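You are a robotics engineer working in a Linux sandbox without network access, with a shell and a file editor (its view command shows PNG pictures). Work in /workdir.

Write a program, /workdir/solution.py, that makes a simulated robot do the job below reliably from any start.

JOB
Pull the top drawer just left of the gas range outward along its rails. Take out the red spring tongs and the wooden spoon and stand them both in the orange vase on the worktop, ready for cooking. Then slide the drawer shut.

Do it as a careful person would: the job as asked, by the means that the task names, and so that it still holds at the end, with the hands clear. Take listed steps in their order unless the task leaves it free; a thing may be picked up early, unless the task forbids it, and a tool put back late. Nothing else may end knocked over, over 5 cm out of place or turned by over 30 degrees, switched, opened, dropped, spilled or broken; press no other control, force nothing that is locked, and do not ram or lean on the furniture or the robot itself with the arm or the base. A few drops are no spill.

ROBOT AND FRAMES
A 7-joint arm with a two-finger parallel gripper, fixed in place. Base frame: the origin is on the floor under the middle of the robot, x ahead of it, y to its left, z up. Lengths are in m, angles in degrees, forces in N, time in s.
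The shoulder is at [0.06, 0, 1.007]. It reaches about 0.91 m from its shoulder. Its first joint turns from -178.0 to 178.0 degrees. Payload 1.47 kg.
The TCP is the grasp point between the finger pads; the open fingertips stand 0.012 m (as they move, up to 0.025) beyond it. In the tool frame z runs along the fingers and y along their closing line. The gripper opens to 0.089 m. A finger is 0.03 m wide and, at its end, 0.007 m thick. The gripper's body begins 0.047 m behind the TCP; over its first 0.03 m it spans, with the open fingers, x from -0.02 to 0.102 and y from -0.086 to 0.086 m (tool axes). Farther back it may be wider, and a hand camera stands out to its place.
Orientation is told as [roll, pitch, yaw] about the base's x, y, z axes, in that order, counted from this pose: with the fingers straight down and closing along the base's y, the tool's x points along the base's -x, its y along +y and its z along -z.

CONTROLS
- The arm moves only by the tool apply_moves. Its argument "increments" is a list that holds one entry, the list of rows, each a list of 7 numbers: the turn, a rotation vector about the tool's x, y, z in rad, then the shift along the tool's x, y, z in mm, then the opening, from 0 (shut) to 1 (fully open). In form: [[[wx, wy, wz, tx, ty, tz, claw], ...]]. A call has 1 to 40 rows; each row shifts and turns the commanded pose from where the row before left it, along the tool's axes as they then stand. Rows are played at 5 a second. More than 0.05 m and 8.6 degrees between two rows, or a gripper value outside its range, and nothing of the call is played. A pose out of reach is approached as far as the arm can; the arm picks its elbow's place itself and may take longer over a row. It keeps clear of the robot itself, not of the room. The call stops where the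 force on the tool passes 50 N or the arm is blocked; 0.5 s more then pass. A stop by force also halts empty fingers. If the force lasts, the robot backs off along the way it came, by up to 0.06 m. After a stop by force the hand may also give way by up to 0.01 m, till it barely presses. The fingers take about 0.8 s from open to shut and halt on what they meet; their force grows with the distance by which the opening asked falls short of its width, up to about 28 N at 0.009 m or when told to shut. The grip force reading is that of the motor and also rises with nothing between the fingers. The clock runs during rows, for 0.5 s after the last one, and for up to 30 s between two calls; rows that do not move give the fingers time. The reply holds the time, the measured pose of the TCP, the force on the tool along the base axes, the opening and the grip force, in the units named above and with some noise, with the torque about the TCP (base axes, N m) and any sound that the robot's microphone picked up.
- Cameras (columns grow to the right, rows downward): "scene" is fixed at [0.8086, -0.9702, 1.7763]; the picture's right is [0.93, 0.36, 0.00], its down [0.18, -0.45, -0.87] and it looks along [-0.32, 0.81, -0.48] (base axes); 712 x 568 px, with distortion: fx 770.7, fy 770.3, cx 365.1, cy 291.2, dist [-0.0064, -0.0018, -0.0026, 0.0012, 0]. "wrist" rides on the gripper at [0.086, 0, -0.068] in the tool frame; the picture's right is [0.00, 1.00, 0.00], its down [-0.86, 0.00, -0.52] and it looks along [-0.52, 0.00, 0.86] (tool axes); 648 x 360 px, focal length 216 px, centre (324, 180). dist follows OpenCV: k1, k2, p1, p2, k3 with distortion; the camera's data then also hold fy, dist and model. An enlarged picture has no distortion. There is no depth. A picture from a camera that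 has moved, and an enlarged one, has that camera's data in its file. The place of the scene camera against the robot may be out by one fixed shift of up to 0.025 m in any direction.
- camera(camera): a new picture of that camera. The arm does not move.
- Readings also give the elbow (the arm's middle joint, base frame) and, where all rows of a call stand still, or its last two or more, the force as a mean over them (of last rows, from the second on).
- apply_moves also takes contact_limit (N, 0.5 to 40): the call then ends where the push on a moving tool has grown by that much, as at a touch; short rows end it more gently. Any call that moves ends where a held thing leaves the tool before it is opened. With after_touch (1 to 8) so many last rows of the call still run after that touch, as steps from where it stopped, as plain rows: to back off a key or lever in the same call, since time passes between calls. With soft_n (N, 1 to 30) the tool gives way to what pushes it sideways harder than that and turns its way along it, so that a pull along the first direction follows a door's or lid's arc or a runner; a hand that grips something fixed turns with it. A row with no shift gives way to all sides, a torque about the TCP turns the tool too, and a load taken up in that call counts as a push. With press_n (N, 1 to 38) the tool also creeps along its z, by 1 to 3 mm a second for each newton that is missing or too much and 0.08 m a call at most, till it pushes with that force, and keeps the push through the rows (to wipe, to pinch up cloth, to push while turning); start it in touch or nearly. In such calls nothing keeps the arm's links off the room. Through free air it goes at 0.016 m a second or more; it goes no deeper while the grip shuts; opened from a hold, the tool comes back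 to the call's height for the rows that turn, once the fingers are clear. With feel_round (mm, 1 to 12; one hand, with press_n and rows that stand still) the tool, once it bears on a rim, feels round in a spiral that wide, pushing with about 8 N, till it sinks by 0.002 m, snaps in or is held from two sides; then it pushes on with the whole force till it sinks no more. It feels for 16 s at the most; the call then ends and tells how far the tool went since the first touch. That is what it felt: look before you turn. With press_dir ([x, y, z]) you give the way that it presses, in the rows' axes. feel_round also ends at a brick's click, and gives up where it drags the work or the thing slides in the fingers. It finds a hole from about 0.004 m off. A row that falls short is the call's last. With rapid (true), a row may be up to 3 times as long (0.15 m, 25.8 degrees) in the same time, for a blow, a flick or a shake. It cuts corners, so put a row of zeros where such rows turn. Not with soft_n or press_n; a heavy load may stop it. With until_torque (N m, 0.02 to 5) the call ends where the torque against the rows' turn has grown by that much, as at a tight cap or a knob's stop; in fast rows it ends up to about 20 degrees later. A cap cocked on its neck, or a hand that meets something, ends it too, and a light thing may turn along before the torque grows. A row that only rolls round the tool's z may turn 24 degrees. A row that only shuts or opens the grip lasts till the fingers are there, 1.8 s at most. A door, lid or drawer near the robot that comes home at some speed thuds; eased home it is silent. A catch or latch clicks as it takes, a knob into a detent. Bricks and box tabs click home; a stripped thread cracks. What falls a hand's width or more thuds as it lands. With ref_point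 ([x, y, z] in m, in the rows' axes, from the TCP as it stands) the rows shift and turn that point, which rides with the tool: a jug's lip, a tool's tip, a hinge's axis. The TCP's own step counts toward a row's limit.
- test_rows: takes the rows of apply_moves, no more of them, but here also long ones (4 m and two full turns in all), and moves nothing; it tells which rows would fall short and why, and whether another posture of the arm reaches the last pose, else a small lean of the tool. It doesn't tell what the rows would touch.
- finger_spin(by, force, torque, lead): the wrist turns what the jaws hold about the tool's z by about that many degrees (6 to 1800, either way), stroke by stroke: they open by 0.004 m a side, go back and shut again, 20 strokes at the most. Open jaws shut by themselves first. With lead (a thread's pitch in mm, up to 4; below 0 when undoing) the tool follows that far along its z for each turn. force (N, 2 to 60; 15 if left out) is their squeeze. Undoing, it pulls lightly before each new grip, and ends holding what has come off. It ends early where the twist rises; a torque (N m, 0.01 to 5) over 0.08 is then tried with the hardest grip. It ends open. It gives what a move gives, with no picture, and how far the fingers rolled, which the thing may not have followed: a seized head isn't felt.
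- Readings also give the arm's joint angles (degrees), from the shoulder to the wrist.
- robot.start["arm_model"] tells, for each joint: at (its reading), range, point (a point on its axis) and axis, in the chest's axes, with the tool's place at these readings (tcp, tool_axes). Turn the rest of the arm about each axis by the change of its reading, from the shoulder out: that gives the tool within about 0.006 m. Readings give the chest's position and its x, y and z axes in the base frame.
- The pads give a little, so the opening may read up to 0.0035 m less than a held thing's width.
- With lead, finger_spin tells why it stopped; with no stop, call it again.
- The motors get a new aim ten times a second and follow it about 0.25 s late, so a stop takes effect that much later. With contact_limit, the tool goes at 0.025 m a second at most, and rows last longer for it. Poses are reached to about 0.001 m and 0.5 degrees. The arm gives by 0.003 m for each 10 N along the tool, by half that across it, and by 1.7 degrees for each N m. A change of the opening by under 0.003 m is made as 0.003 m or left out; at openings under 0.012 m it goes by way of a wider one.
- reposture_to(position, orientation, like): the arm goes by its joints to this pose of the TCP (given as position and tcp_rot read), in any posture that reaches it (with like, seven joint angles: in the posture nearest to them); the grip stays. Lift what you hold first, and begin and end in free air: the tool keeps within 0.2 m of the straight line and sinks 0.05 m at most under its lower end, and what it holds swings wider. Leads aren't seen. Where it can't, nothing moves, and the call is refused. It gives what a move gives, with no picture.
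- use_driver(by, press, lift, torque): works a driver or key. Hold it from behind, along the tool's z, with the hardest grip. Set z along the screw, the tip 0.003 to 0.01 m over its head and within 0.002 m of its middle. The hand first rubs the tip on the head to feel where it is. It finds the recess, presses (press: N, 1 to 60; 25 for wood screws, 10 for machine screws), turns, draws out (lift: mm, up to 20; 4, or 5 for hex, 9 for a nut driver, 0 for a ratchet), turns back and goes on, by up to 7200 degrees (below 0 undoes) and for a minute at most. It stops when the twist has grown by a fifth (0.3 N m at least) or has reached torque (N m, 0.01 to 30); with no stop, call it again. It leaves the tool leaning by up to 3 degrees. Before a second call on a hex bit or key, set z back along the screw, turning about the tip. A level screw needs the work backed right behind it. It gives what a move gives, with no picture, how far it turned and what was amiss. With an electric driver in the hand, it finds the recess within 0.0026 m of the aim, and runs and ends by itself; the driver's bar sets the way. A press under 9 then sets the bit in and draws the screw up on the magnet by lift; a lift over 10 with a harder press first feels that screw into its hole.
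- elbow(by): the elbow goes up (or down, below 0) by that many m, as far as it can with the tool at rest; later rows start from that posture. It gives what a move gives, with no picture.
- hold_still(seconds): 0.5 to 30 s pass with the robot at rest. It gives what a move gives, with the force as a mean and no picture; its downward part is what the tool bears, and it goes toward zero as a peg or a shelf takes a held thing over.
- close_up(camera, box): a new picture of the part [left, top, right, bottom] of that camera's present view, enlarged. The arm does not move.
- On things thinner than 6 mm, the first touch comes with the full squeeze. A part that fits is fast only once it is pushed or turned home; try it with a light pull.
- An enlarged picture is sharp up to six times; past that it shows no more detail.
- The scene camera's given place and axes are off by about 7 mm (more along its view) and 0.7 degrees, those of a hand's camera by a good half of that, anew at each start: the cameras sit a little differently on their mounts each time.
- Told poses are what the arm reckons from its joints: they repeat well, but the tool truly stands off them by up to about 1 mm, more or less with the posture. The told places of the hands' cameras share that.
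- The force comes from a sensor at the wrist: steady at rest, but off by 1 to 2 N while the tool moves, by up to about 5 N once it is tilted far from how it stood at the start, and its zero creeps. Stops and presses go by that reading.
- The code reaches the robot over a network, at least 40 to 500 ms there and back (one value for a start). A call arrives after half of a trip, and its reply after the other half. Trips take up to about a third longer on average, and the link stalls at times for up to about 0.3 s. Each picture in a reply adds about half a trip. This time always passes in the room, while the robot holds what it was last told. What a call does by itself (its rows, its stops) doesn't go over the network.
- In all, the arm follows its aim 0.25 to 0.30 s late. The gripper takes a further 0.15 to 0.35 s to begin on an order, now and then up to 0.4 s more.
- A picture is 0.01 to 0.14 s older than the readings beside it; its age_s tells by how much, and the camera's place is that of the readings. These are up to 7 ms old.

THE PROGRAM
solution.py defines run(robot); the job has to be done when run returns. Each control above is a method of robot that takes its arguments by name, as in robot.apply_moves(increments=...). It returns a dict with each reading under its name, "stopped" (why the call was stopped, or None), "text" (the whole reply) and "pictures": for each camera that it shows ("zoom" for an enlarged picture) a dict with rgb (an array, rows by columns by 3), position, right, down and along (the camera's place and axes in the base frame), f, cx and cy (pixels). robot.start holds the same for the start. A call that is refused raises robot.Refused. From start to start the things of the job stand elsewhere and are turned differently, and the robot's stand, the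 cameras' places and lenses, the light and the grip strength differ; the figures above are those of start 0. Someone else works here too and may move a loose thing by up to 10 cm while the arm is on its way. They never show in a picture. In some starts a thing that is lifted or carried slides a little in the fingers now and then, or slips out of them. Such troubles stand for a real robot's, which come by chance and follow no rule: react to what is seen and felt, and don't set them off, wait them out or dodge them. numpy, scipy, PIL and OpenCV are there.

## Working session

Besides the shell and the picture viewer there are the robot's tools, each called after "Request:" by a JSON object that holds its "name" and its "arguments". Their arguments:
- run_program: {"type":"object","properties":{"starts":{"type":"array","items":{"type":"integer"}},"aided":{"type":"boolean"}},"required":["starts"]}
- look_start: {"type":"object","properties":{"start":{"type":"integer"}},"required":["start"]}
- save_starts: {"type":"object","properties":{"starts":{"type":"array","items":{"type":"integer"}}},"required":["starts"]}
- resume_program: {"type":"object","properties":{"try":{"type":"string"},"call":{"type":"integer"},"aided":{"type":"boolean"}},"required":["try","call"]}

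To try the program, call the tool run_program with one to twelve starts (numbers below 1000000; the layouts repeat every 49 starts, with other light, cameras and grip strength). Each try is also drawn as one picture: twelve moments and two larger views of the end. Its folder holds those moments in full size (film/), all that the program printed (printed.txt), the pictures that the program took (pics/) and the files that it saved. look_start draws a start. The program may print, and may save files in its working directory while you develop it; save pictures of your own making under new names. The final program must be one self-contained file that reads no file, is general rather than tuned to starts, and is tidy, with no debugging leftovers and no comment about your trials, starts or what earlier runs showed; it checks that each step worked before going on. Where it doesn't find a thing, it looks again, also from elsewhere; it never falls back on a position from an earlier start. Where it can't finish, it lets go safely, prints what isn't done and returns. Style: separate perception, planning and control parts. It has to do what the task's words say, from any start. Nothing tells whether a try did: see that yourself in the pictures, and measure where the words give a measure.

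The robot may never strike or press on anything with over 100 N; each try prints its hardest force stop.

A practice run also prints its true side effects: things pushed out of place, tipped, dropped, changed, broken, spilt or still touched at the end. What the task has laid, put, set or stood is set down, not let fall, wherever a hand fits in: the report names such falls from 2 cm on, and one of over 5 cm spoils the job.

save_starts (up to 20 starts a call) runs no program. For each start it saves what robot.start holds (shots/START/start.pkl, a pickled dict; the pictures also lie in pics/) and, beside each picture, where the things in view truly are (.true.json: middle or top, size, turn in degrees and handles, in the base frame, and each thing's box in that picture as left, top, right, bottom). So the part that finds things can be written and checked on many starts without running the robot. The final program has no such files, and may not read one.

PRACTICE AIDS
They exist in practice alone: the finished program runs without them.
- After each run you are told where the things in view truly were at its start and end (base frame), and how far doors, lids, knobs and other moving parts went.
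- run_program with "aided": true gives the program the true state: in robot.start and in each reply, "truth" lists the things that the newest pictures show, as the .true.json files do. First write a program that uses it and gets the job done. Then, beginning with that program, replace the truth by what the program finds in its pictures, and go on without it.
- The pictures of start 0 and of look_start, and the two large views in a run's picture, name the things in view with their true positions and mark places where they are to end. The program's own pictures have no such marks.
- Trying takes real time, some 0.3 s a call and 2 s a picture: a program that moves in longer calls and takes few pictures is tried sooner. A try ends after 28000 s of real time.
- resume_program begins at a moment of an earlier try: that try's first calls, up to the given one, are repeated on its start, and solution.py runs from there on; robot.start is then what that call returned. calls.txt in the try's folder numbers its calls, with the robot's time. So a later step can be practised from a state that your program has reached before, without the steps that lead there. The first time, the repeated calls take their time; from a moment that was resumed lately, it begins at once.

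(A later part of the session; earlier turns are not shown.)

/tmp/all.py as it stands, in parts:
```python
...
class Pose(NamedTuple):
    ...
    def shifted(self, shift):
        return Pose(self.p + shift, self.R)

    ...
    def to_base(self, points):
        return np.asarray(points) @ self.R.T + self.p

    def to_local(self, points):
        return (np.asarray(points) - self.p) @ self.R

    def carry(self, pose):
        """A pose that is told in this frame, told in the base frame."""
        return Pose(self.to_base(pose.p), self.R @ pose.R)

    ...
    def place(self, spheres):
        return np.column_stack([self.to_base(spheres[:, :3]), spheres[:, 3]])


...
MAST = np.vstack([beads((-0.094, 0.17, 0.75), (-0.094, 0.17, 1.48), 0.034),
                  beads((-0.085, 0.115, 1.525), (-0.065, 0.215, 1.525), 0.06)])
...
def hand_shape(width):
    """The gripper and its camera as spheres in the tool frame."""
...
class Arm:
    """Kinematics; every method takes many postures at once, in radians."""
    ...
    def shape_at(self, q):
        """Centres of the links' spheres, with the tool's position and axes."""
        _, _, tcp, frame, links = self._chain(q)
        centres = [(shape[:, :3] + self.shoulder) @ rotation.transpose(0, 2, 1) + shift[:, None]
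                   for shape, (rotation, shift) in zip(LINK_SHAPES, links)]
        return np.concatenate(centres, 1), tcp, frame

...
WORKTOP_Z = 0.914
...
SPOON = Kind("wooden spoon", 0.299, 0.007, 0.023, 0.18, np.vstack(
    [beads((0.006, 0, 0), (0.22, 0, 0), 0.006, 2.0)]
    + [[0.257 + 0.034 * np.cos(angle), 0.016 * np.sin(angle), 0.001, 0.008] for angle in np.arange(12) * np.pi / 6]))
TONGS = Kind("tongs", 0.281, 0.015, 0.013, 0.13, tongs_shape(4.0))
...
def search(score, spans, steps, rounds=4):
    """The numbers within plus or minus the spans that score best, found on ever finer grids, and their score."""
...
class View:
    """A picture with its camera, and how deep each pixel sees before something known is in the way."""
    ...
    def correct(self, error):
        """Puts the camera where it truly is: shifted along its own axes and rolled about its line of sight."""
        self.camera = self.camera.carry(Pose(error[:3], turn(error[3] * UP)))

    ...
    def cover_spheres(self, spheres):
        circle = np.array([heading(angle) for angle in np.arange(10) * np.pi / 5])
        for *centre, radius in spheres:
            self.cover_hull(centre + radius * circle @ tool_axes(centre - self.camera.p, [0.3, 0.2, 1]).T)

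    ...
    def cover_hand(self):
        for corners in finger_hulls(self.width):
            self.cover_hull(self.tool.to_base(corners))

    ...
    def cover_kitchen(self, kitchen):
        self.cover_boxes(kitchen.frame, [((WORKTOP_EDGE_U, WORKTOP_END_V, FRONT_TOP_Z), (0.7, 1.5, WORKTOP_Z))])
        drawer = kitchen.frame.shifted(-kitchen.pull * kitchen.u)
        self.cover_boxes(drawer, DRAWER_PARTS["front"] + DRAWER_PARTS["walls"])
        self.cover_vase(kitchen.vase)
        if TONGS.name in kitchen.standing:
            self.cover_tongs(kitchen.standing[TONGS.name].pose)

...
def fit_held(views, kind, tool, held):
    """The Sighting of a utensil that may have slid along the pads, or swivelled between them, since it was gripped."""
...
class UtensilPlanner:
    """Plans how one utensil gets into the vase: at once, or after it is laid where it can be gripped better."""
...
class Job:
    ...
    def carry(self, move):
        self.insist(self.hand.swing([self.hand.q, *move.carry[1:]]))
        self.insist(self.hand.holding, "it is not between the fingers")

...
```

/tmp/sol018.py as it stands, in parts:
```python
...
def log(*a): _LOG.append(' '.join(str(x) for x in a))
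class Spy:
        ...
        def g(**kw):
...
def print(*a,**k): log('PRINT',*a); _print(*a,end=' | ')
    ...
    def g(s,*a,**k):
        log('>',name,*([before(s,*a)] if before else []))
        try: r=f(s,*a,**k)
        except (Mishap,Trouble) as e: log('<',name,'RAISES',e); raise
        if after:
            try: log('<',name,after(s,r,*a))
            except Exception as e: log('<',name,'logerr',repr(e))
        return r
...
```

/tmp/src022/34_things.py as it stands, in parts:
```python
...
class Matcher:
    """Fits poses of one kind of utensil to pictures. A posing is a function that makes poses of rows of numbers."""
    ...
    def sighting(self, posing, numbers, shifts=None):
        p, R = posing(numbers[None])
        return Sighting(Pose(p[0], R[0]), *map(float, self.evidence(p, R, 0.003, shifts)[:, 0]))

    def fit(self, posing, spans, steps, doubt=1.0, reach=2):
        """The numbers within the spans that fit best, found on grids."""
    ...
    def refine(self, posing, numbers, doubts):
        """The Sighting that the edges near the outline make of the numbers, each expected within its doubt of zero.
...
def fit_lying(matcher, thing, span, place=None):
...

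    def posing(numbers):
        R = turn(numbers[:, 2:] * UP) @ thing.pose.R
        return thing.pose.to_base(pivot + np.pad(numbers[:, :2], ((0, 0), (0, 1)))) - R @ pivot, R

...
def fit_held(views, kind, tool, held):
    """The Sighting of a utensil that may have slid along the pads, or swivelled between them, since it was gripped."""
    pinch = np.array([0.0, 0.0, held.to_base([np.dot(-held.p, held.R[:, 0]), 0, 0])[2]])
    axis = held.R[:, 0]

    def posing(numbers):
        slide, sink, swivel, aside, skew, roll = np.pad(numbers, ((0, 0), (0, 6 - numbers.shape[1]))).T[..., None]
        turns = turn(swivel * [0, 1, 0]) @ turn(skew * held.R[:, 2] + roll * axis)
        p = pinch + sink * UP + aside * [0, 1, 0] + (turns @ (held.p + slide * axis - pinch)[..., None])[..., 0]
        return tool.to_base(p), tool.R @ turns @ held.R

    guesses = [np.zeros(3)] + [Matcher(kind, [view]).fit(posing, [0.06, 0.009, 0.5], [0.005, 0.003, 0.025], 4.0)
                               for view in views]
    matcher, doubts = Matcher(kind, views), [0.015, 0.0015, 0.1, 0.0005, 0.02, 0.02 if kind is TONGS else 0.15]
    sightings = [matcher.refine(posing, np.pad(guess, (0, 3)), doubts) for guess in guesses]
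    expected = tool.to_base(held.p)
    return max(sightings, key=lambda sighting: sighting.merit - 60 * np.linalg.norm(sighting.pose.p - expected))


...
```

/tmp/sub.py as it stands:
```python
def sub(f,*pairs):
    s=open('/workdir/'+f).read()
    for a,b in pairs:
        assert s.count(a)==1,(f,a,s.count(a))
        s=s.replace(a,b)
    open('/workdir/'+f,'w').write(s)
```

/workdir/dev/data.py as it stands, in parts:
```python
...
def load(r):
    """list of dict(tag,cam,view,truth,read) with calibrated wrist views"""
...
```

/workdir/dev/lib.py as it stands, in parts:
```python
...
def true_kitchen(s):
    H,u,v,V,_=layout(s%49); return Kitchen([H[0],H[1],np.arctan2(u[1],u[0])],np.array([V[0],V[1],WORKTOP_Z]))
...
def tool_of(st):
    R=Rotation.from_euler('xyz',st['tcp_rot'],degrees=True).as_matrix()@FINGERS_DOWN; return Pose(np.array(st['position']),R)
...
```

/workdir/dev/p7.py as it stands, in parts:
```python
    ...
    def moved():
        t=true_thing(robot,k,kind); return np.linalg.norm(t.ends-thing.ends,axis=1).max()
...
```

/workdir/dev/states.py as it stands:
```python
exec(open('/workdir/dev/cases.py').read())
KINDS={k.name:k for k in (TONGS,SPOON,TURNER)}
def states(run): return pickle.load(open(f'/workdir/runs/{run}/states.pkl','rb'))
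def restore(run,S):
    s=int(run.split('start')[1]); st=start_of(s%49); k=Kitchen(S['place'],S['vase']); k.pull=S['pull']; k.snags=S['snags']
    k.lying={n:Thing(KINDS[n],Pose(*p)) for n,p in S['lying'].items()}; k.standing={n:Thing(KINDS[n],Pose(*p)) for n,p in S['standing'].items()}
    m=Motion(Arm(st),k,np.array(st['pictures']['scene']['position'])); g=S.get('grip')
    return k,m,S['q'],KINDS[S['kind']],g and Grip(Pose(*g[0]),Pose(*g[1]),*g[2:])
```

```bash
cd /workdir && cat > dev/helds.py <<'E'
# dataset of held-utensil picture pairs from logged runs -> /tmp/helds.pkl
exec(open('/workdir/dev/clean.py').read())
import re
def gd(g):
    c=g.tool.p+g.tool.R[:,2]*g.tool.p[2]/-g.tool.R[2,2]; z=g.held.R[:,0]
    return 'L%.0f t%.0f c%d r%.0f'%(c[0]*1e3,np.degrees(np.arcsin(-z[2])),np.sign(z[0]),np.degrees(np.arccos(np.clip(g.tool.R[:,1]@g.held.R[1],-1,1))))
GR={k.name:UtensilPlanner(None,k).standing_grips for k in (TONGS,SPOON)}
out=[]
for run in sorted(r for r in os.listdir('/workdir/runs') if r[:3] in sys.argv[1:]):
    txt=open(f'/workdir/runs/{run}/calls.log').read(); L=pickle.load(open(f'/workdir/runs/{run}/log.pkl','rb'))
    m=re.search(r"'cam', (\[.*?\]), 'scene', (\[.*?\])",txt); err,off=(np.array(eval(x))/1e3 for x in m.groups())
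    marks=[]; cur=None
    for l in txt.split('\n'):
        m=re.match(r"> carry_out \('(.*?)', '(\w+) (.*?)'",l)
        if m: cur=m.groups()
        m=re.match(r"  #(\d+)",l)
        if m: marks.append((int(m[1]),cur))
    last={}; T={}; count={}
    for n,(c,kw,rep) in enumerate(L):
        last={**last,**rep}
        for t in rep.get('truth',[]) or []: T[t['name']]=t
        if c=='camera' and L[n-1][0]=='close_up' and .002<last['grip_width']<.02 and 'wrist' in rep['pictures']:
            cur=[x for i,x in marks if i<=n][-1]
            if not cur or cur[1]!='stand': continue
            count[cur]=count.get(cur,0)+1
            if count[cur]>3: continue
            G=[g for g in GR[cur[0]] if gd(g)==cur[2]]
            out.append(dict(run=run,n=n,kind=cur[0],desc=cur[2],grips=[(tuple(g.tool),tuple(g.held)) for g in G],zoom=L[n-1][2]['pictures']['zoom'],wrist=rep['pictures']['wrist'],tool=tuple(tool_of(last)),q=last['joint angles'],w=last['grip_width'],err=err,off=off,truth=T[cur[0]],vase=T['vase']['centre']))
pickle.dump(out,open('/tmp/helds.pkl','wb')); print(len(out))
E
OMP_NUM_THREADS=1 python3 dev/helds.py 017 018 020 021; grep -h "< held_now" runs/0{17,18,20,21}*/calls.log | grep -v UNSURE | python3 -c "
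import sys,re,numpy as np
R=np.array([eval(re.search(r'foot moved., (\[.*?\])',l)[1])+eval(re.search(r'model., (\[.*?\])',l)[1]) for l in sys.stdin])
print(len(R)); print(R[(np.abs(R[:,:3]).max(1)>14)|(np.abs(R[:,4:]).max(1)>8)].tolist())"; grep -c UNSURE runs/0{17,18,20,21}*/calls.log | grep -v ":0"
```

```text
217
226
[[0, -2, 20, 116, 1, -1], [2, -1, 20, 117, 1, 0], [4, -2, 19, 117, 1, 0], [1, 3, -23, 97, -1, -18], [-1, 5, -49, 97, -2, -11], [3, 2, -6, 96, -1, 12], [2, 3, -8, 95, 0, 10], [-5, 0, 11, 91, 0, 21], [6, 1, -5, 98, -1, 23], [10, 4, -12, 102, 0, 20], [11, 2, -9, 102, -1, 20], [9, 1, -47, 103, 0, 0], [-4, 2, -17, 93, -2, -8], [-6, 1, -9, 115, 0, -11], [2, 3, -24, 123, -3, -8], [4, -1, 21, 115, -1, 4], [4, -1, 21, 115, 1, 3], [2, -1, -2, 115, 0, -9], [0, 3, 19, 90, 1, 3], [0, 2, 21, 90, 2, 4], [0, 2, 30, 90, 1, 9], [-4, 0, 16, 89, 0, 1], [-2, 4, 18, 117, -1, -4], [-3, 3, 16, 117, -1, -5], [-4, 1, -13, 115, 0, -24], [-6, 0, -2, 87, 0, 9], [-5, -4, 21, 115, -3, -1], [-5, -3, 21, 116, -2, -1], [1, 0, -30, 122, -1, -13], [3, -2, 17, 115, -1, -1], [1, -1, 17, 115, -1, -1], [-4, -1, -18, 84, -1, -1], [-17, 0, -13, 73, -2, 2], [-17, 0, -14, 73, -2, 2], [6, 4, 25, 114, 1, -3], [7, 4, 25, 114, 2, -3], [-3, 2, -7, 118, 0, -19], [1, 4, -36, 116, 3, -17], [-6, -1, 16, 117, 0, 9], [-4, -5, -9, 117, -2, -12], [1, 5, -36, 116, 4, -18], [-4, -3, 16, 115, -2, 4], [7, -2, -18, 86, -1, -9], [2, 2, -17, 119, -1, -6], [-5, 1, -19, 115, 1, -8], [-6, 0, 21, 87, 0, 12], [3, 0, -24, 121, -1, -8], [-6, 0, -22, 116, 1, -8]]
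runs/017_start85/calls.log:1
runs/017_start87/calls.log:1
runs/017_start91/calls.log:1
runs/017_start96/calls.log:1
runs/018_start51/calls.log:1
runs/018_start52/calls.log:1
runs/018_start56/calls.log:1
runs/018_start73/calls.log:1
runs/018_start83/calls.log:1
runs/018_start94/calls.log:1
runs/020_start110/calls.log:1
runs/020_start121/calls.log:1
runs/020_start939906/calls.log:1
runs/021_start152/calls.log:1
runs/021_start166/calls.log:1
runs/021_start173/calls.log:4
runs/021_start175/calls.log:1
```

```bash
cd /workdir && cat > dev/evalheld.py <<'E'
exec(open('/workdir/dev/clean.py').read())
def views_of(D):
    s=int(D['run'].split('start')[1]); k=true_kitchen(s); k.vase=np.array([*D['vase'][:2],WORKTOP_Z]); k.pull=.3; tool=Pose(*D['tool'])
    w=View(D['wrist'],tool,D['w']); w.correct(D['err']); w.cover_hand()
    z=View(D['zoom']); z.camera=z.camera.shifted(D['off']); arm=Arm(start_of(s%49))
    z.cover_spheres(np.vstack([np.column_stack([arm.shape_at(np.radians(D['q'])[None])[0][0],arm.radii]),tool.place(hand_shape(D['w'])),MAST]))
    for v in (z,w): v.cover_kitchen(k)
    return k,tool,[z,w]
def nominal(D,tool):
    h=np.array(D['truth']['centre']); return min((Pose(*g[1]) for g in D['grips']),key=lambda held: abs(tool.carry(held).to_local(D['truth']['handles'][0])[1]))
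if __name__=='__main__' and len(sys.argv)>2:
    DS=pickle.load(open('/tmp/helds.pkl','rb')); part=int(sys.argv[2]); R={}
    for i,D in list(enumerate(DS))[part::2]:
        k,tool,V=views_of(D); kind=KINDS[D['kind']]; held=nominal(D,tool); t=time.time()
        s=fit_held(V,kind,tool,held); pose=s.pose if s.sure else tool.carry(held)
        R[i]=(D['run'],D['n'],kind.name[0],s.sure,pose.to_local(D['truth']['handles'][0])-[.116 if kind is TONGS else .089,0,0],pose.p[2]-D['truth']['foot_top_z'][0],D['truth']['foot_top_z'][0]>1.05,time.time()-t,s.clear/max(s.shown,1))
    pickle.dump(R,open(f'/tmp/held_{sys.argv[1]}_{part}.pkl','wb'))
E
cat > dev/showheld.py <<'E'
import pickle,sys,numpy as np
for tag in sys.argv[1:]:
    R={**pickle.load(open(f'/tmp/held_{tag}_0.pkl','rb')),**pickle.load(open(f'/tmp/held_{tag}_1.pkl','rb'))}
    for kd in 'tw':
        for hov in (True,False):
            X=[(i,r) for i,r in sorted(R.items()) if r[2]==kd and r[6]==hov]; e=np.array([np.linalg.norm(r[4]) for _,r in X])*1e3
            print(tag,kd,'hover' if hov else 'in',len(X),'unsure',sum(not r[3] for _,r in X),'median %.1f p90 %.1f'%(np.median(e),np.percentile(e,90)),'t%.1f'%np.mean([r[7] for _,r in X]),[(i,(r[4]*1e3).round().astype(int).tolist(),'' if r[3] else 'U') for (i,r),x in zip(X,e) if x>(8 if hov else 16)])
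E
export OMP_NUM_THREADS=1; (python3 dev/evalheld.py old 0 & python3 dev/evalheld.py old 1; wait); python3 dev/showheld.py old
```

```text
old t hover 57 unsure 0 median 2.1 p90 4.0 t0.5 []
old t in 45 unsure 0 median 5.3 p90 13.5 t0.5 [(59, [-6, 0, -27], ''), (100, [1, 0, -19], ''), (170, [0, 4, -18], '')]
old w hover 70 unsure 0 median 3.4 p90 6.5 t0.4 [(3, [9, 0, 1], ''), (5, [8, 1, 0], ''), (139, [-8, 1, 1], ''), (199, [8, 0, -1], '')]
old w in 45 unsure 5 median 3.7 p90 12.0 t0.4 [(97, [-1, -1, 21], ''), (131, [2, -1, 18], '')]
```

```bash
cd /workdir && python3 - <<'E'
exec(open('/workdir/dev/sub.py').read())
sub('src/34_things.py',
("""    guesses = [np.zeros(3)] + [Matcher(kind, [view]).fit(posing, [0.06, 0.009, 0.5], [0.005, 0.003, 0.025], 4.0)
                               for view in views]
    matcher, doubts = Matcher(kind, views), [0.015, 0.0015, 0.1, 0.0005, 0.02, 0.02 if kind is TONGS else 0.15]
    sightings = [matcher.refine(posing, np.pad(guess, (0, 3)), doubts) for guess in guesses]
    expected = tool.to_base(held.p)
    return max(sightings, key=lambda sighting: sighting.merit - 60 * np.linalg.norm(sighting.pose.p - expected))
""",
"""    matcher, expected, sightings = Matcher(kind, views), tool.to_base(held.p), []
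    for sunk, sink_doubt in ((0.0, 0.0015), (0.015, 0.004)):
        usual = np.array([0, sunk, 0, 0, 0, 0])
        doubts = [0.015, sink_doubt, 0.1, 0.0005, 0.02, 0.02 if kind is TONGS else 0.15]
        posing = partial(slid, usual)
        guesses = [np.zeros(3)] + [Matcher(kind, [view]).fit(posing, [0.06, 0.009, 0.5], [0.005, 0.003, 0.025], 4.0)
                                   for view in views]
        sightings += [matcher.refine(posing, np.pad(guess, (0, 3)), doubts) for guess in guesses]
    return max(sightings, key=lambda sighting: sighting.merit - 150 * np.linalg.norm(sighting.pose.p - expected))
"""),
("""    def posing(numbers):
        slide, sink, swivel, aside, skew, roll = np.pad(numbers, ((0, 0), (0, 6 - numbers.shape[1]))).T[..., None]
""","""    def slid(usual, numbers):
        numbers = usual + np.pad(numbers, ((0, 0), (0, 6 - numbers.shape[1])))
        slide, sink, swivel, aside, skew, roll = numbers.T[..., None]
"""))
E
export OMP_NUM_THREADS=1; python3 /tmp/c.py; (python3 dev/evalheld.py new 0 & python3 dev/evalheld.py new 1; wait); python3 dev/showheld.py new
```

```text
[-0.00362  -0.00388   0.002     0.000384] [-0.01933985 -0.00692128 -0.01262527]
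L205 y-26 t-0 c-1 r0 [ 0.205 -0.026  0.046] [ 0.205 -0.026  0.011]
56 True 93/126 arm point [ 1. -1. 32.] nominal [ 5. -1. 11.] turn [ 0. -3. -0.] foot-vase [ 30.  -7. 200.]
68 True 93/118 arm point [ 1. -1. 31.] nominal [ 5. -1. 11.] turn [1. 1. 0.] foot-vase [ 29.  -2. 162.]
75 True 79/119 arm point [ 1. -0. 31.] nominal [ 5. -1. 11.] turn [2. 0. 0.] foot-vase [ 15.  -6. 214.]
79 True 69/108 arm point [ 0. -0. 32.] nominal [ 5. -1. 11.] turn [ 2.  1. -0.] foot-vase [-75.  20. 216.]
new t hover 57 unsure 0 median 2.0 p90 4.0 t1.1 []
new t in 45 unsure 0 median 5.5 p90 11.1 t1.1 []
new w hover 70 unsure 0 median 3.6 p90 7.5 t0.9 [(3, [9, 0, 1], ''), (5, [8, 1, 0], ''), (65, [-10, 0, 6], ''), (139, [-8, 1, 1], ''), (199, [8, 0, -1], '')]
new w in 45 unsure 5 median 5.4 p90 13.6 t0.9 [(97, [-1, -1, 21], ''), (131, [2, -1, 18], ''), (149, [-3, -3, 17], '')]
```

```bash
cd /workdir && ls && wc -l src/*.py && ls dev runs | head -150
```

```text
build.sh
dev
layouts.py
pics
runs
shots
solution.py
src
start0
tab.py
    17 src/00_head.py
   123 src/10_geometry.py
   305 src/20_models.py
   229 src/30_view.py
   140 src/32_room.py
   307 src/34_things.py
   186 src/40_motion.py
    81 src/42_views.py
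    87 src/45_drawer_plans.py
   465 src/47_utensil_plans.py
   124 src/60_control.py
   492 src/70_job.py
  2556 total
dev:
base.py
cases.py
clean.py
data.py
drops.py
evalheld.py
helds.py
hovers.py
hovlib.py
kin0.py
lib.py
lint.py
mkresume.py
mont.py
near.py
p1.py
p2.py
p3.py
p4.py
p5.py
p6.py
p7.py
p8.py
p9.py
plan_all.py
pulls.py
replay.py
showheld.py
sol019.py
sol020.py
sol022.py
spy.py
stands.py
states.py
stdlib.py
sub.py
survey.json
survey.py
tri.py

runs:
004_start0
005_start9
006_start9
007_start32
008_start44
009_start13
009_start14
009_start18
009_start26
010_start0
010_start1
010_start17
010_start20
010_start24
010_start25
010_start26
010_start3
010_start34
010_start4
010_start41
010_start45
011_start1
012_start1
012_start14
013_start14
013_start2
013_start20
013_start25
013_start26
013_start34
013_start37
013_start41
013_start43
013_start5
013_start6
013_start7
014_start57
014_start59
014_start60
014_start61
014_start64
014_start65
014_start68
014_start70
014_start71
014_start72
014_start76
014_start77
015_start107
015_start112
015_start118
015_start124
015_start127
015_start128
015_start129
015_start131
015_start133
015_start135
015_start139
015_start141
016_start112
017_start81
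017_start85
017_start86
017_start87
017_start88
017_start89
017_start90
017_start91
017_start92
017_start95
017_start96
017_start97
018_start49
018_start50
018_start51
018_start52
018_start53
018_start56
018_start66
018_start67
018_start73
018_start74
018_start83
018_start94
019_start127551
019_start210188
019_start304421
019_start365032
019_start413651
019_start46354
019_start537337
019_start546748
019_start555905
019_start711017
019_start824039
019_start939906
020_start108
020_start110
020_start114
020_start119
020_start120
020_start121
020_start123
020_start46354
020_start555905
020_start67
020_start73
```

```bash
cd /workdir && cat src/00_head.py src/10_geometry.py src/20_models.py
```

```text
"""Opens the drawer left of the range, stands the tongs and the wooden spoon in the vase, and shuts the drawer.

The file goes from geometry and models through perception and planning to control.
"""

import warnings
from functools import cached_property, lru_cache, partial
from itertools import islice, product
from typing import NamedTuple

import cv2
import numpy as np
from scipy import ndimage
from scipy.optimize import least_squares
from scipy.spatial.transform import Rotation


# ======================================================================
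# Geometry
# ======================================================================

UP = np.array([0.0, 0.0, 1.0])
FINGERS_DOWN = np.diag([-1.0, 1.0, -1.0])
FAR = 0.12


class Trouble(Exception):
    """A step of the job could not be done."""


class Mishap(Exception):
    """Something did not go as planned; the step can be tried again."""


def unit(vector):
    vector = np.asarray(vector, float)
    return vector / np.linalg.norm(vector, axis=-1, keepdims=True)


def turn(rotation_vector):
    return Rotation.from_rotvec(rotation_vector).as_matrix()


def turn_between(first, second):
    """Rotation vector, in base axes, that carries one set of axes into the other."""
    return Rotation.from_matrix(second @ first.T).as_rotvec()


def heading(angle):
    return np.array([np.cos(angle), np.sin(angle), 0.0])


def tool_axes(z, x):
    """Axes with the fingers along z and the camera side as near to x as can be."""
    z = unit(z)
    x = unit(np.asarray(x, float) - z * (z @ x))
    return np.column_stack([x, np.cross(z, x), z])


class Pose(NamedTuple):
    p: np.ndarray
    R: np.ndarray

    def shifted(self, shift):
        return Pose(self.p + shift, self.R)

    def backed(self, distance):
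        return Pose(self.p - distance * self.R[:, 2], self.R)

    def to_base(self, points):
        return np.asarray(points) @ self.R.T + self.p

    def to_local(self, points):
        return (np.asarray(points) - self.p) @ self.R

    def carry(self, pose):
        """A pose that is told in this frame, told in the base frame."""
        return Pose(self.to_base(pose.p), self.R @ pose.R)

    def inverse(self):
        return Pose(-self.p @ self.R, self.R.T)

    def place(self, spheres):
        return np.column_stack([self.to_base(spheres[:, :3]), spheres[:, 3]])


def stacked(poses):
    """The positions and the axes of a list of poses, or of a list of such lists, as two arrays."""
    parts = poses if isinstance(poses[0], Pose) else [stacked(path) for path in poses]
    return np.array([part[0] for part in parts]), np.array([part[1] for part in parts])


def between(first, second, count):
    """Evenly spaced poses after the first, up to and including the second."""
    shares = np.arange(1, count + 1) / count
    turns = turn(shares[:, None] * turn_between(first.R, second.R))
    return [Pose(first.p + share * (second.p - first.p), rotation @ first.R)
            for share, rotation in zip(shares, turns)]


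def subdivide(poses, step=0.03, angle=8.0):
    """The same path with no step longer than the given shift and turn."""
    path = [poses[0]]
    for first, second in zip(poses, poses[1:]):
        length = np.linalg.norm(second.p - first.p) / step
        swing = np.degrees(np.linalg.norm(turn_between(first.R, second.R))) / angle
        path += between(first, second, int(max(1, np.ceil(max(length, swing) - 1e-6))))
    return path


def beads(start, end, radius, spacing=0.9):
    """Spheres, as rows of x, y, z and radius, that fill a rod."""
    start, end = np.asarray(start, float), np.asarray(end, float)
    count = int(np.ceil(np.linalg.norm(end - start) / (spacing * radius))) + 1
    return np.column_stack([np.linspace(start, end, count), np.full(count, radius)])


def box_gaps(points, boxes):
    """Signed distance from each point to the nearest box, up to FAR; boxes are (low, high) corners."""
    nearest = np.full(points.shape[:-1], FAR, np.float32)
    axes = [np.ascontiguousarray(points[..., i], np.float32) for i in range(3)]
    least, most = np.array([(axis.min() - FAR, axis.max() + FAR) for axis in axes]).T
    for low, high in np.asarray(boxes, np.float32):
        if (low > most).any() or (high < least).any():
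            continue
        x, y, z = (np.maximum(low[i] - axes[i], axes[i] - high[i]) for i in range(3))
        inside = np.minimum(np.maximum(np.maximum(x, y), z), 0)
        outside = np.sqrt(np.maximum(x, 0) ** 2 + np.maximum(y, 0) ** 2 + np.maximum(z, 0) ** 2)
        np.minimum(nearest, inside + outside, out=nearest)
    return nearest


def sphere_gaps(points, others, radii):
    """Distance from each point to the nearest of the other spheres."""
    points, others = points.astype(np.float32), others.astype(np.float32)
    squares = ((points ** 2).sum(-1)[..., :, None] + (others ** 2).sum(-1)[..., None, :]
               - 2 * points @ np.swapaxes(others, -1, -2))
    return (np.sqrt(np.maximum(squares, 0)) - radii.astype(np.float32)).min(-1)


# ======================================================================
# Models of the robot and the kitchen
# ======================================================================

FULL_OPENING = 0.089
WRIST_REACH = 0.645
CAMERA_PLACE = np.array([0.086, 0.0, -0.068])
WRIST_AXES = np.array([[0.0, -0.856, -0.517], [1.0, 0.0, 0.0], [0.0, -0.517, 0.856]])
WRIST_FOCAL, WRIST_SIZE = 216.0, (648, 360)

# Shapes of the links, from the shoulder, with all joints at zero.
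LINK_SHAPES = [
    beads((0, 0, -0.23), (0, 0, -0.11), 0.058),
    beads((0, 0, -0.06), (0, 0, 0), 0.058),
    np.vstack([beads((0, 0.07, 0), (0, 0.07, 0.12), 0.055), beads((0, 0.02, 0.14), (0, 0, 0.17), 0.055)]),
    beads((0.01, 0.01, 0.22), (0.052, 0.02, 0.293), 0.057),
    np.vstack([beads((0.052, -0.06, 0.293), (-0.025, -0.05, 0.37), 0.053),
               beads((-0.025, -0.02, 0.40), (-0.025, 0, 0.46), 0.050)]),
    np.vstack([beads((-0.025, 0, 0.49), (-0.025, -0.02, 0.53), 0.044),
               beads((-0.025, -0.045, 0.56), (-0.025, -0.055, 0.635), 0.044)]),
    np.vstack([beads((-0.025, 0, 0.635), (-0.06, 0, 0.645), 0.046),
               beads((-0.101, 0, 0.625), (-0.101, 0, 0.71), 0.044)]),
]
STAND_BOXES = [((-0.145, -0.125, 0.69), (0.162, 0.215, 0.742)), ((-0.09, -0.09, 0.0), (0.09, 0.09, 0.70))]
ARM_COLUMN = np.array([0.06, 0.0, 0.066])
MAST = np.vstack([beads((-0.094, 0.17, 0.75), (-0.094, 0.17, 1.48), 0.034),
                  beads((-0.085, 0.115, 1.525), (-0.065, 0.215, 1.525), 0.06)])


def fingertip_reach(width):
    """How far the fingertips stand beyond the TCP at this opening."""
    return np.sqrt(0.055 ** 2 - (width / 2 - 0.009) ** 2) - 0.0295


@lru_cache(maxsize=None)
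def hand_shape(width):
    """The gripper and its camera as spheres in the tool frame."""
    half, tip = width / 2, fingertip_reach(width)
    swing = np.arcsin((half - 0.009) / 0.055) + np.radians(21)
    parts = [beads((0, -0.026, -0.072), (0, 0.026, -0.072), 0.029),
             beads((0, -0.017, -0.10), (0, 0.017, -0.10), 0.038),
             beads((0, -0.008, -0.135), (0, 0.008, -0.135), 0.042),
             beads((-0.041, 0, -0.088), (-0.041, 0, -0.104), 0.023),
             beads((0.045, 0, -0.108), (0.075, 0, -0.086), 0.011, 1.5),
             [[0.091, 0, -0.077, 0.022], [0, -0.052, -0.163, 0.013]]]
    for side in (-1, 1):
        for x in (-0.01, 0.01):
            parts.append(beads((x, side * (half + 0.0035), tip - 0.005),
                               (x, side * (half + 0.007), tip - 0.034), 0.005, 2.0))
        parts.append([[0, side * (half + 0.012), tip - 0.045, 0.012],
                      [0, side * (half + 0.024), tip - 0.060, 0.011],
                      [0, side * (0.035 + 0.0515 * np.sin(swing)), 0.0515 * np.cos(swing) - 0.091, 0.010]])
    return np.vstack(parts)


OPENING_SWEEP = np.vstack([shape[shape[:, 2] > -0.03]
                           for shape in map(hand_shape, np.linspace(0.012, FULL_OPENING, 7))])


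class Arm:
    """Kinematics; every method takes many postures at once, in radians."""

    def __init__(self, start):
        model = start["arm_model"]
        chest = Pose(np.array(start["chest position"]), np.array(start["chest axes"]).T)
        self.limits = np.radians(model["range"])
        self._define(chest.to_base(model["point"]), unit(np.array(model["axis"]) @ chest.R.T),
                     Pose(chest.to_base(model["tcp"]), chest.R @ np.array(model["tool_axes"]).T))
        upright = -np.radians(model["at"])[None]
        points, axes, tcp, frame = self._chain(upright)[:4]
        self._define(points[0], axes[0], Pose(tcp[0], frame[0]))
        self.shoulder = self.points[0]
        self.radii = np.concatenate([shape[:, 3] for shape in LINK_SHAPES])
        self.link_of = np.concatenate([np.full(len(shape), i) for i, shape in enumerate(LINK_SHAPES)])

    def _define(self, points, axes, tool):
        self.points, self.axes, self.tool = points, axes, tool
        self.cross = np.array([np.cross(np.eye(3), axis) for axis in axes])
        self.cross2 = self.cross @ self.cross

    def _chain(self, q):
        rotation, shift = np.broadcast_to(np.eye(3), (len(q), 3, 3)), np.zeros((len(q), 3))
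        points, axes, links = [], [], []
        sines, versines = np.sin(q)[..., None, None], 1 - np.cos(q)[..., None, None]
        for i in range(7):
            links.append((rotation, shift))
            points.append(rotation @ self.points[i] + shift)
            axes.append(rotation @ self.axes[i])
            rotation = rotation @ (np.eye(3) + sines[:, i] * self.cross[i] + versines[:, i] * self.cross2[i])
            shift = points[i] - rotation @ self.points[i]
        return np.stack(points, 1), np.stack(axes, 1), rotation @ self.tool.p + shift, rotation @ self.tool.R, links

    def tool_at(self, q):
        return self._chain(np.atleast_2d(q))[2:4]

    def pose_at(self, q):
        tcp, frame = self.tool_at(q)
        return Pose(tcp[0], frame[0])

    def shape_at(self, q):
        """Centres of the links' spheres, with the tool's position and axes."""
        _, _, tcp, frame, links = self._chain(q)
        centres = [(shape[:, :3] + self.shoulder) @ rotation.transpose(0, 2, 1) + shift[:, None]
                   for shape, (rotation, shift) in zip(LINK_SHAPES, links)]
        return np.concatenate(centres, 1), tcp, frame

    def may_reach(self, pose):
        """A quick test that rules out poses which would put the wrist too far from the shoulder."""
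        wrist, shoulder = self.tool.to_local(self.points[5]), pose.to_local(self.shoulder)
        return np.hypot(np.hypot(*shoulder[:2]) - np.hypot(*wrist[:2]), shoulder[2] - wrist[2]) < WRIST_REACH

    def margin(self, q):
        """Distance to the nearest joint limit."""
        return np.minimum(q - self.limits[:, 0], self.limits[:, 1] - q).min(-1)

    def solve(self, p, R, q, rounds, margin=0.0):
        """Least-motion inverse kinematics from the postures q; also tells which ones arrived."""
        q = np.array(q, float)
        for round_ in range(rounds + 1):
            points, axes, tcp, frame, _ = self._chain(q)
            twist = 0.5 * np.cross(frame, np.broadcast_to(R, frame.shape), axis=1).sum(2)
            facing = np.einsum("...ij,...ij->...", frame, R) > 1
            twist[~facing] = unit(twist[~facing] + 1e-6)
            error = np.concatenate([p - tcp, 0.3 * twist], 1)
            size = np.linalg.norm(error, axis=1)
            if round_ == rounds or size.max() < 2e-4:
                return q, size < 1.5e-3
            jacobian = np.concatenate([np.cross(axes, tcp[:, None] - points), 0.3 * axes], 2)
            normal = jacobian.transpose(0, 2, 1) @ jacobian + 5e-5 * np.eye(6)
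            change = (jacobian @ np.linalg.solve(normal, error[..., None]))[..., 0]
            change *= np.minimum(1, 0.5 / (np.abs(change).max(1, keepdims=True) + 1e-9))
            q = np.clip(q + change, self.limits[:, 0] + margin, self.limits[:, 1] - margin)

    def track(self, p, R, q):
        """The postures that the arm takes along tool paths p[path, step], and where it keeps up."""
        postures, kept = [], []
        for step in range(p.shape[1]):
            reached, arrived = self.solve(p[:, step], R[:, step], q, 3)
            kept.append(arrived & (np.abs(reached - q).max(1) < 0.45))
            postures.append(reached)
            q = reached
        return np.stack(postures, 1), np.stack(kept, 1)


# The kitchen's furniture is told in its own axes: u into the worktop, v to the left and z up,
# from the point on the floor under the middle of the shut drawer's handle.
WORKTOP_Z = 0.914
WORKTOP_EDGE_U = 0.008
WORKTOP_END_V = -0.213
PLINTH_Z = 0.10
BAR_Z, BAR_RADIUS, BAR_HALF = 0.788, 0.006, 0.096
FRONT_U, FRONT_TOP_Z, FRONT_HALF = (0.035, 0.052), 0.870, 0.212
TRAY_U, TRAY_HALF, TRAY_FLOOR_Z, TRAY_TOP_Z = 0.064, 0.168, 0.732, 0.838
DRAWER_TRAVEL = 0.40

FURNITURE = {
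    "cupboards": ((0.030, -0.22, 0.0), (0.70, 0.90, 0.70)),
    "neighbouring drawer": ((0.030, 0.185, 0.0), (0.70, 0.90, 0.89)),
    "worktop": ((0.008, -0.215, 0.880), (0.70, 1.50, 0.914)),
    "door handles": ((-0.010, 0.14, 0.48), (0.04, 0.29, 0.70)),
    "gloves over the edge": ((-0.060, 0.31, 0.77), (0.20, 0.62, 0.945)),
    "side run of cupboards": ((-1.60, 0.80, 0.0), (0.70, 1.50, 0.96)),
    "range": ((-0.020, -1.00, 0.0), (0.70, -0.215, 0.955)),
    "oven handle": ((-0.095, -1.00, 0.72), (0.0, -0.225, 0.82)),
    "burner knobs": ((-0.060, -1.00, 0.82), (0.0, -0.28, 0.91)),
    "back guard": ((0.540, -1.00, 0.9), (0.70, -0.215, 1.22)),
    "wall": ((0.650, -1.00, 0.9), (0.90, 1.50, 2.4)),
    "kettle": ((0.440, 0.40, 0.9), (0.66, 0.70, 1.21)),
    "wall cupboards": ((0.333, -0.22, 1.370), (0.70, 1.50, 2.4)),
    "wall cupboard handles": ((0.295, 0.18, 1.40), (0.34, 0.70, 1.65)),
    "hood": ((0.110, -1.00, 1.455), (0.70, -0.20, 2.4)),
}
DRAWER_PARTS = {
    "bar": [((-BAR_RADIUS, -BAR_HALF, BAR_Z - BAR_RADIUS), (BAR_RADIUS, BAR_HALF, BAR_Z + BAR_RADIUS))],
    "front": [((FRONT_U[0], -FRONT_HALF, 0.71), (FRONT_U[1], FRONT_HALF, FRONT_TOP_Z))],
    "walls": [((FRONT_U[1], -0.181, 0.72), (TRAY_U, 0.181, TRAY_TOP_Z)),
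              ((FRONT_U[1], TRAY_HALF, 0.72), (0.58, 0.181, TRAY_TOP_Z)),
              ((FRONT_U[1], -0.181, 0.72), (0.58, -TRAY_HALF, TRAY_TOP_Z))],
    "floor": [((FRONT_U[1], -0.181, 0.715), (0.58, 0.181, TRAY_FLOOR_Z))],
}

VASE_HEIGHT = 0.171
VASE_TOP_Z = WORKTOP_Z + VASE_HEIGHT
VASE_PROFILE = np.array([(0.0, 0.037), (0.02, 0.050), (0.04, 0.059), (0.06, 0.0625), (0.08, 0.058), (0.10, 0.0485),
                         (0.12, 0.039), (0.138, 0.034), (0.155, 0.037), (0.171, 0.042)])
VASE_NECK_Z, VASE_FLOOR_Z = WORKTOP_Z + 0.138, WORKTOP_Z + 0.005


class Kind(NamedTuple):
    """A utensil, told from its thin end: x runs toward its head and z is up as it lies.

    Its axis lies at the height rest, and passes the vase's neck at the distance prop from its middle.
    """
    name: str
    length: float
    rest: float
    prop: float
    balance: float
    shape: np.ndarray


TONGS_SPLAY = 0.104


def tongs_spread(x):
    """How far each arm of the open tongs stands from their middle."""
    return 0.0047 + TONGS_SPLAY * x


def tongs_shape(spacing):
    parts = [[[0.008, 0, 0, 0.008], [0.0225, 0, -0.005, 0.010], [0.0225, 0, 0.005, 0.010]]]
    for side, (first, last, half) in product((-1, 1), ((0.04, 0.228, 0.006), (0.238, 0.276, 0.011))):
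        parts += [beads((first, side * tongs_spread(first), z), (last, side * tongs_spread(last), z), 0.004, spacing)
                  for z in (-half, half)]
    return np.vstack(parts)


SPOON = Kind("wooden spoon", 0.299, 0.007, 0.023, 0.18, np.vstack(
    [beads((0.006, 0, 0), (0.22, 0, 0), 0.006, 2.0)]
    + [[0.257 + 0.034 * np.cos(angle), 0.016 * np.sin(angle), 0.001, 0.008] for angle in np.arange(12) * np.pi / 6]))
TONGS = Kind("tongs", 0.281, 0.015, 0.013, 0.13, tongs_shape(4.0))
TURNER = Kind("turner", 0.327, 0.010, 0.024, 0.15, np.vstack(
    [beads((0.01, 0, 0), (0.115, 0, 0), 0.010, 1.5), beads((0.125, 0, 0.002), (0.23, 0, 0.002), 0.006, 2.5)]
    + [beads((0.24, y, -0.002), (0.32, y, -0.002), 0.008, 2.5) for y in (-0.03, -0.01, 0.01, 0.03)]))


class Thing(NamedTuple):
    """A utensil at its place; level and support are those of one that lies."""
    kind: Kind
    pose: Pose

    @classmethod
    def lying(cls, kind, middle, angle, level):
        axes = turn(angle * UP)
        return cls(kind, Pose(np.array([middle[0], middle[1], level + kind.rest]) - kind.length / 2 * axes[:, 0], axes))

    @property
    def level(self):
        return self.pose.p[2] - self.kind.rest

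    @property
    def support(self):
        return "worktop" if self.level > TRAY_TOP_Z else "floor"

    @property
    def ends(self):
        return self.pose.to_base([(0, 0, 0), (self.kind.length, 0, 0)])

    @property
    def spheres(self):
        return self.pose.place(self.kind.shape)


class Kitchen:
    """Where the furniture stands, how far the drawer is out and what else is in the way."""

    def __init__(self, place, vase, doubt=0.0):
        self.vase, self.doubt = vase, doubt
        self.pull = 0.0
        self.lying, self.standing = {}, {}
        self.snags = np.zeros((0, 4))
        self.move_to(place)

    def move_to(self, place):
        """Sets the place of the furniture: x, y and angle."""
        self.place, self.angle = np.array(place), place[2]
        self.u, self.v = heading(self.angle), heading(self.angle + np.pi / 2)
        self.frame = Pose(np.array([place[0], place[1], 0.0]), np.column_stack([self.u, self.v, UP]))

    def move_vase(self, vase):
        """Sets the vase's place and takes along what stands in it."""
        shift, self.vase = vase - self.vase, vase
        self.standing = {name: Thing(thing.kind, thing.pose.shifted(shift)) for name, thing in self.standing.items()}
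        self.snags = self.snags + [*shift, 0]

    def at(self, u, v, z):
        return self.frame.to_base([u, v, z])

    def vase_gaps(self, points):
        """Distance to the vase, taken as solid."""
        out = np.linalg.norm(points[..., :2] - self.vase[:2], axis=-1)
        height = points[..., 2] - WORKTOP_Z
        levels = np.linspace(0, VASE_HEIGHT, 10)
        radii = np.interp(levels, *VASE_PROFILE.T)
        gaps = np.hypot(np.maximum(out[..., None] - radii, 0), height[..., None] - levels).min(-1)
        return np.where(height < VASE_HEIGHT, np.minimum(gaps, out - np.interp(height, *VASE_PROFILE.T)), gaps)

    def gaps(self, points, pull=None, ignore=()):
        """Distance from points[posture, sphere] to the nearest thing that is not to be touched."""
        local = self.frame.to_local(points)
        gaps = box_gaps(local, [box for name, box in FURNITURE.items() if name not in ignore])
        local[..., 0] += np.reshape(self.pull if pull is None else pull, (-1, 1))
        boxes = [box for name, part in DRAWER_PARTS.items() if name not in ignore for box in part]
        gaps = np.minimum(gaps, box_gaps(local, boxes))
        if "vase" not in ignore:
            near = np.linalg.norm(points[..., :2] - self.vase[:2], axis=-1) < 0.17
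            gaps[near] = np.minimum(gaps[near], self.vase_gaps(points[near]))
        for name, thing in {**self.lying, **self.standing}.items():
            if name not in ignore:
                spheres = thing.spheres
                near = ((points > spheres[:, :3].min(0) - 0.07) & (points < spheres[:, :3].max(0) + 0.07)).all(-1)
                gaps[near] = np.minimum(gaps[near], sphere_gaps(points[near], spheres[:, :3], spheres[:, 3]))
        return gaps - self.doubt * (gaps < FAR)
```

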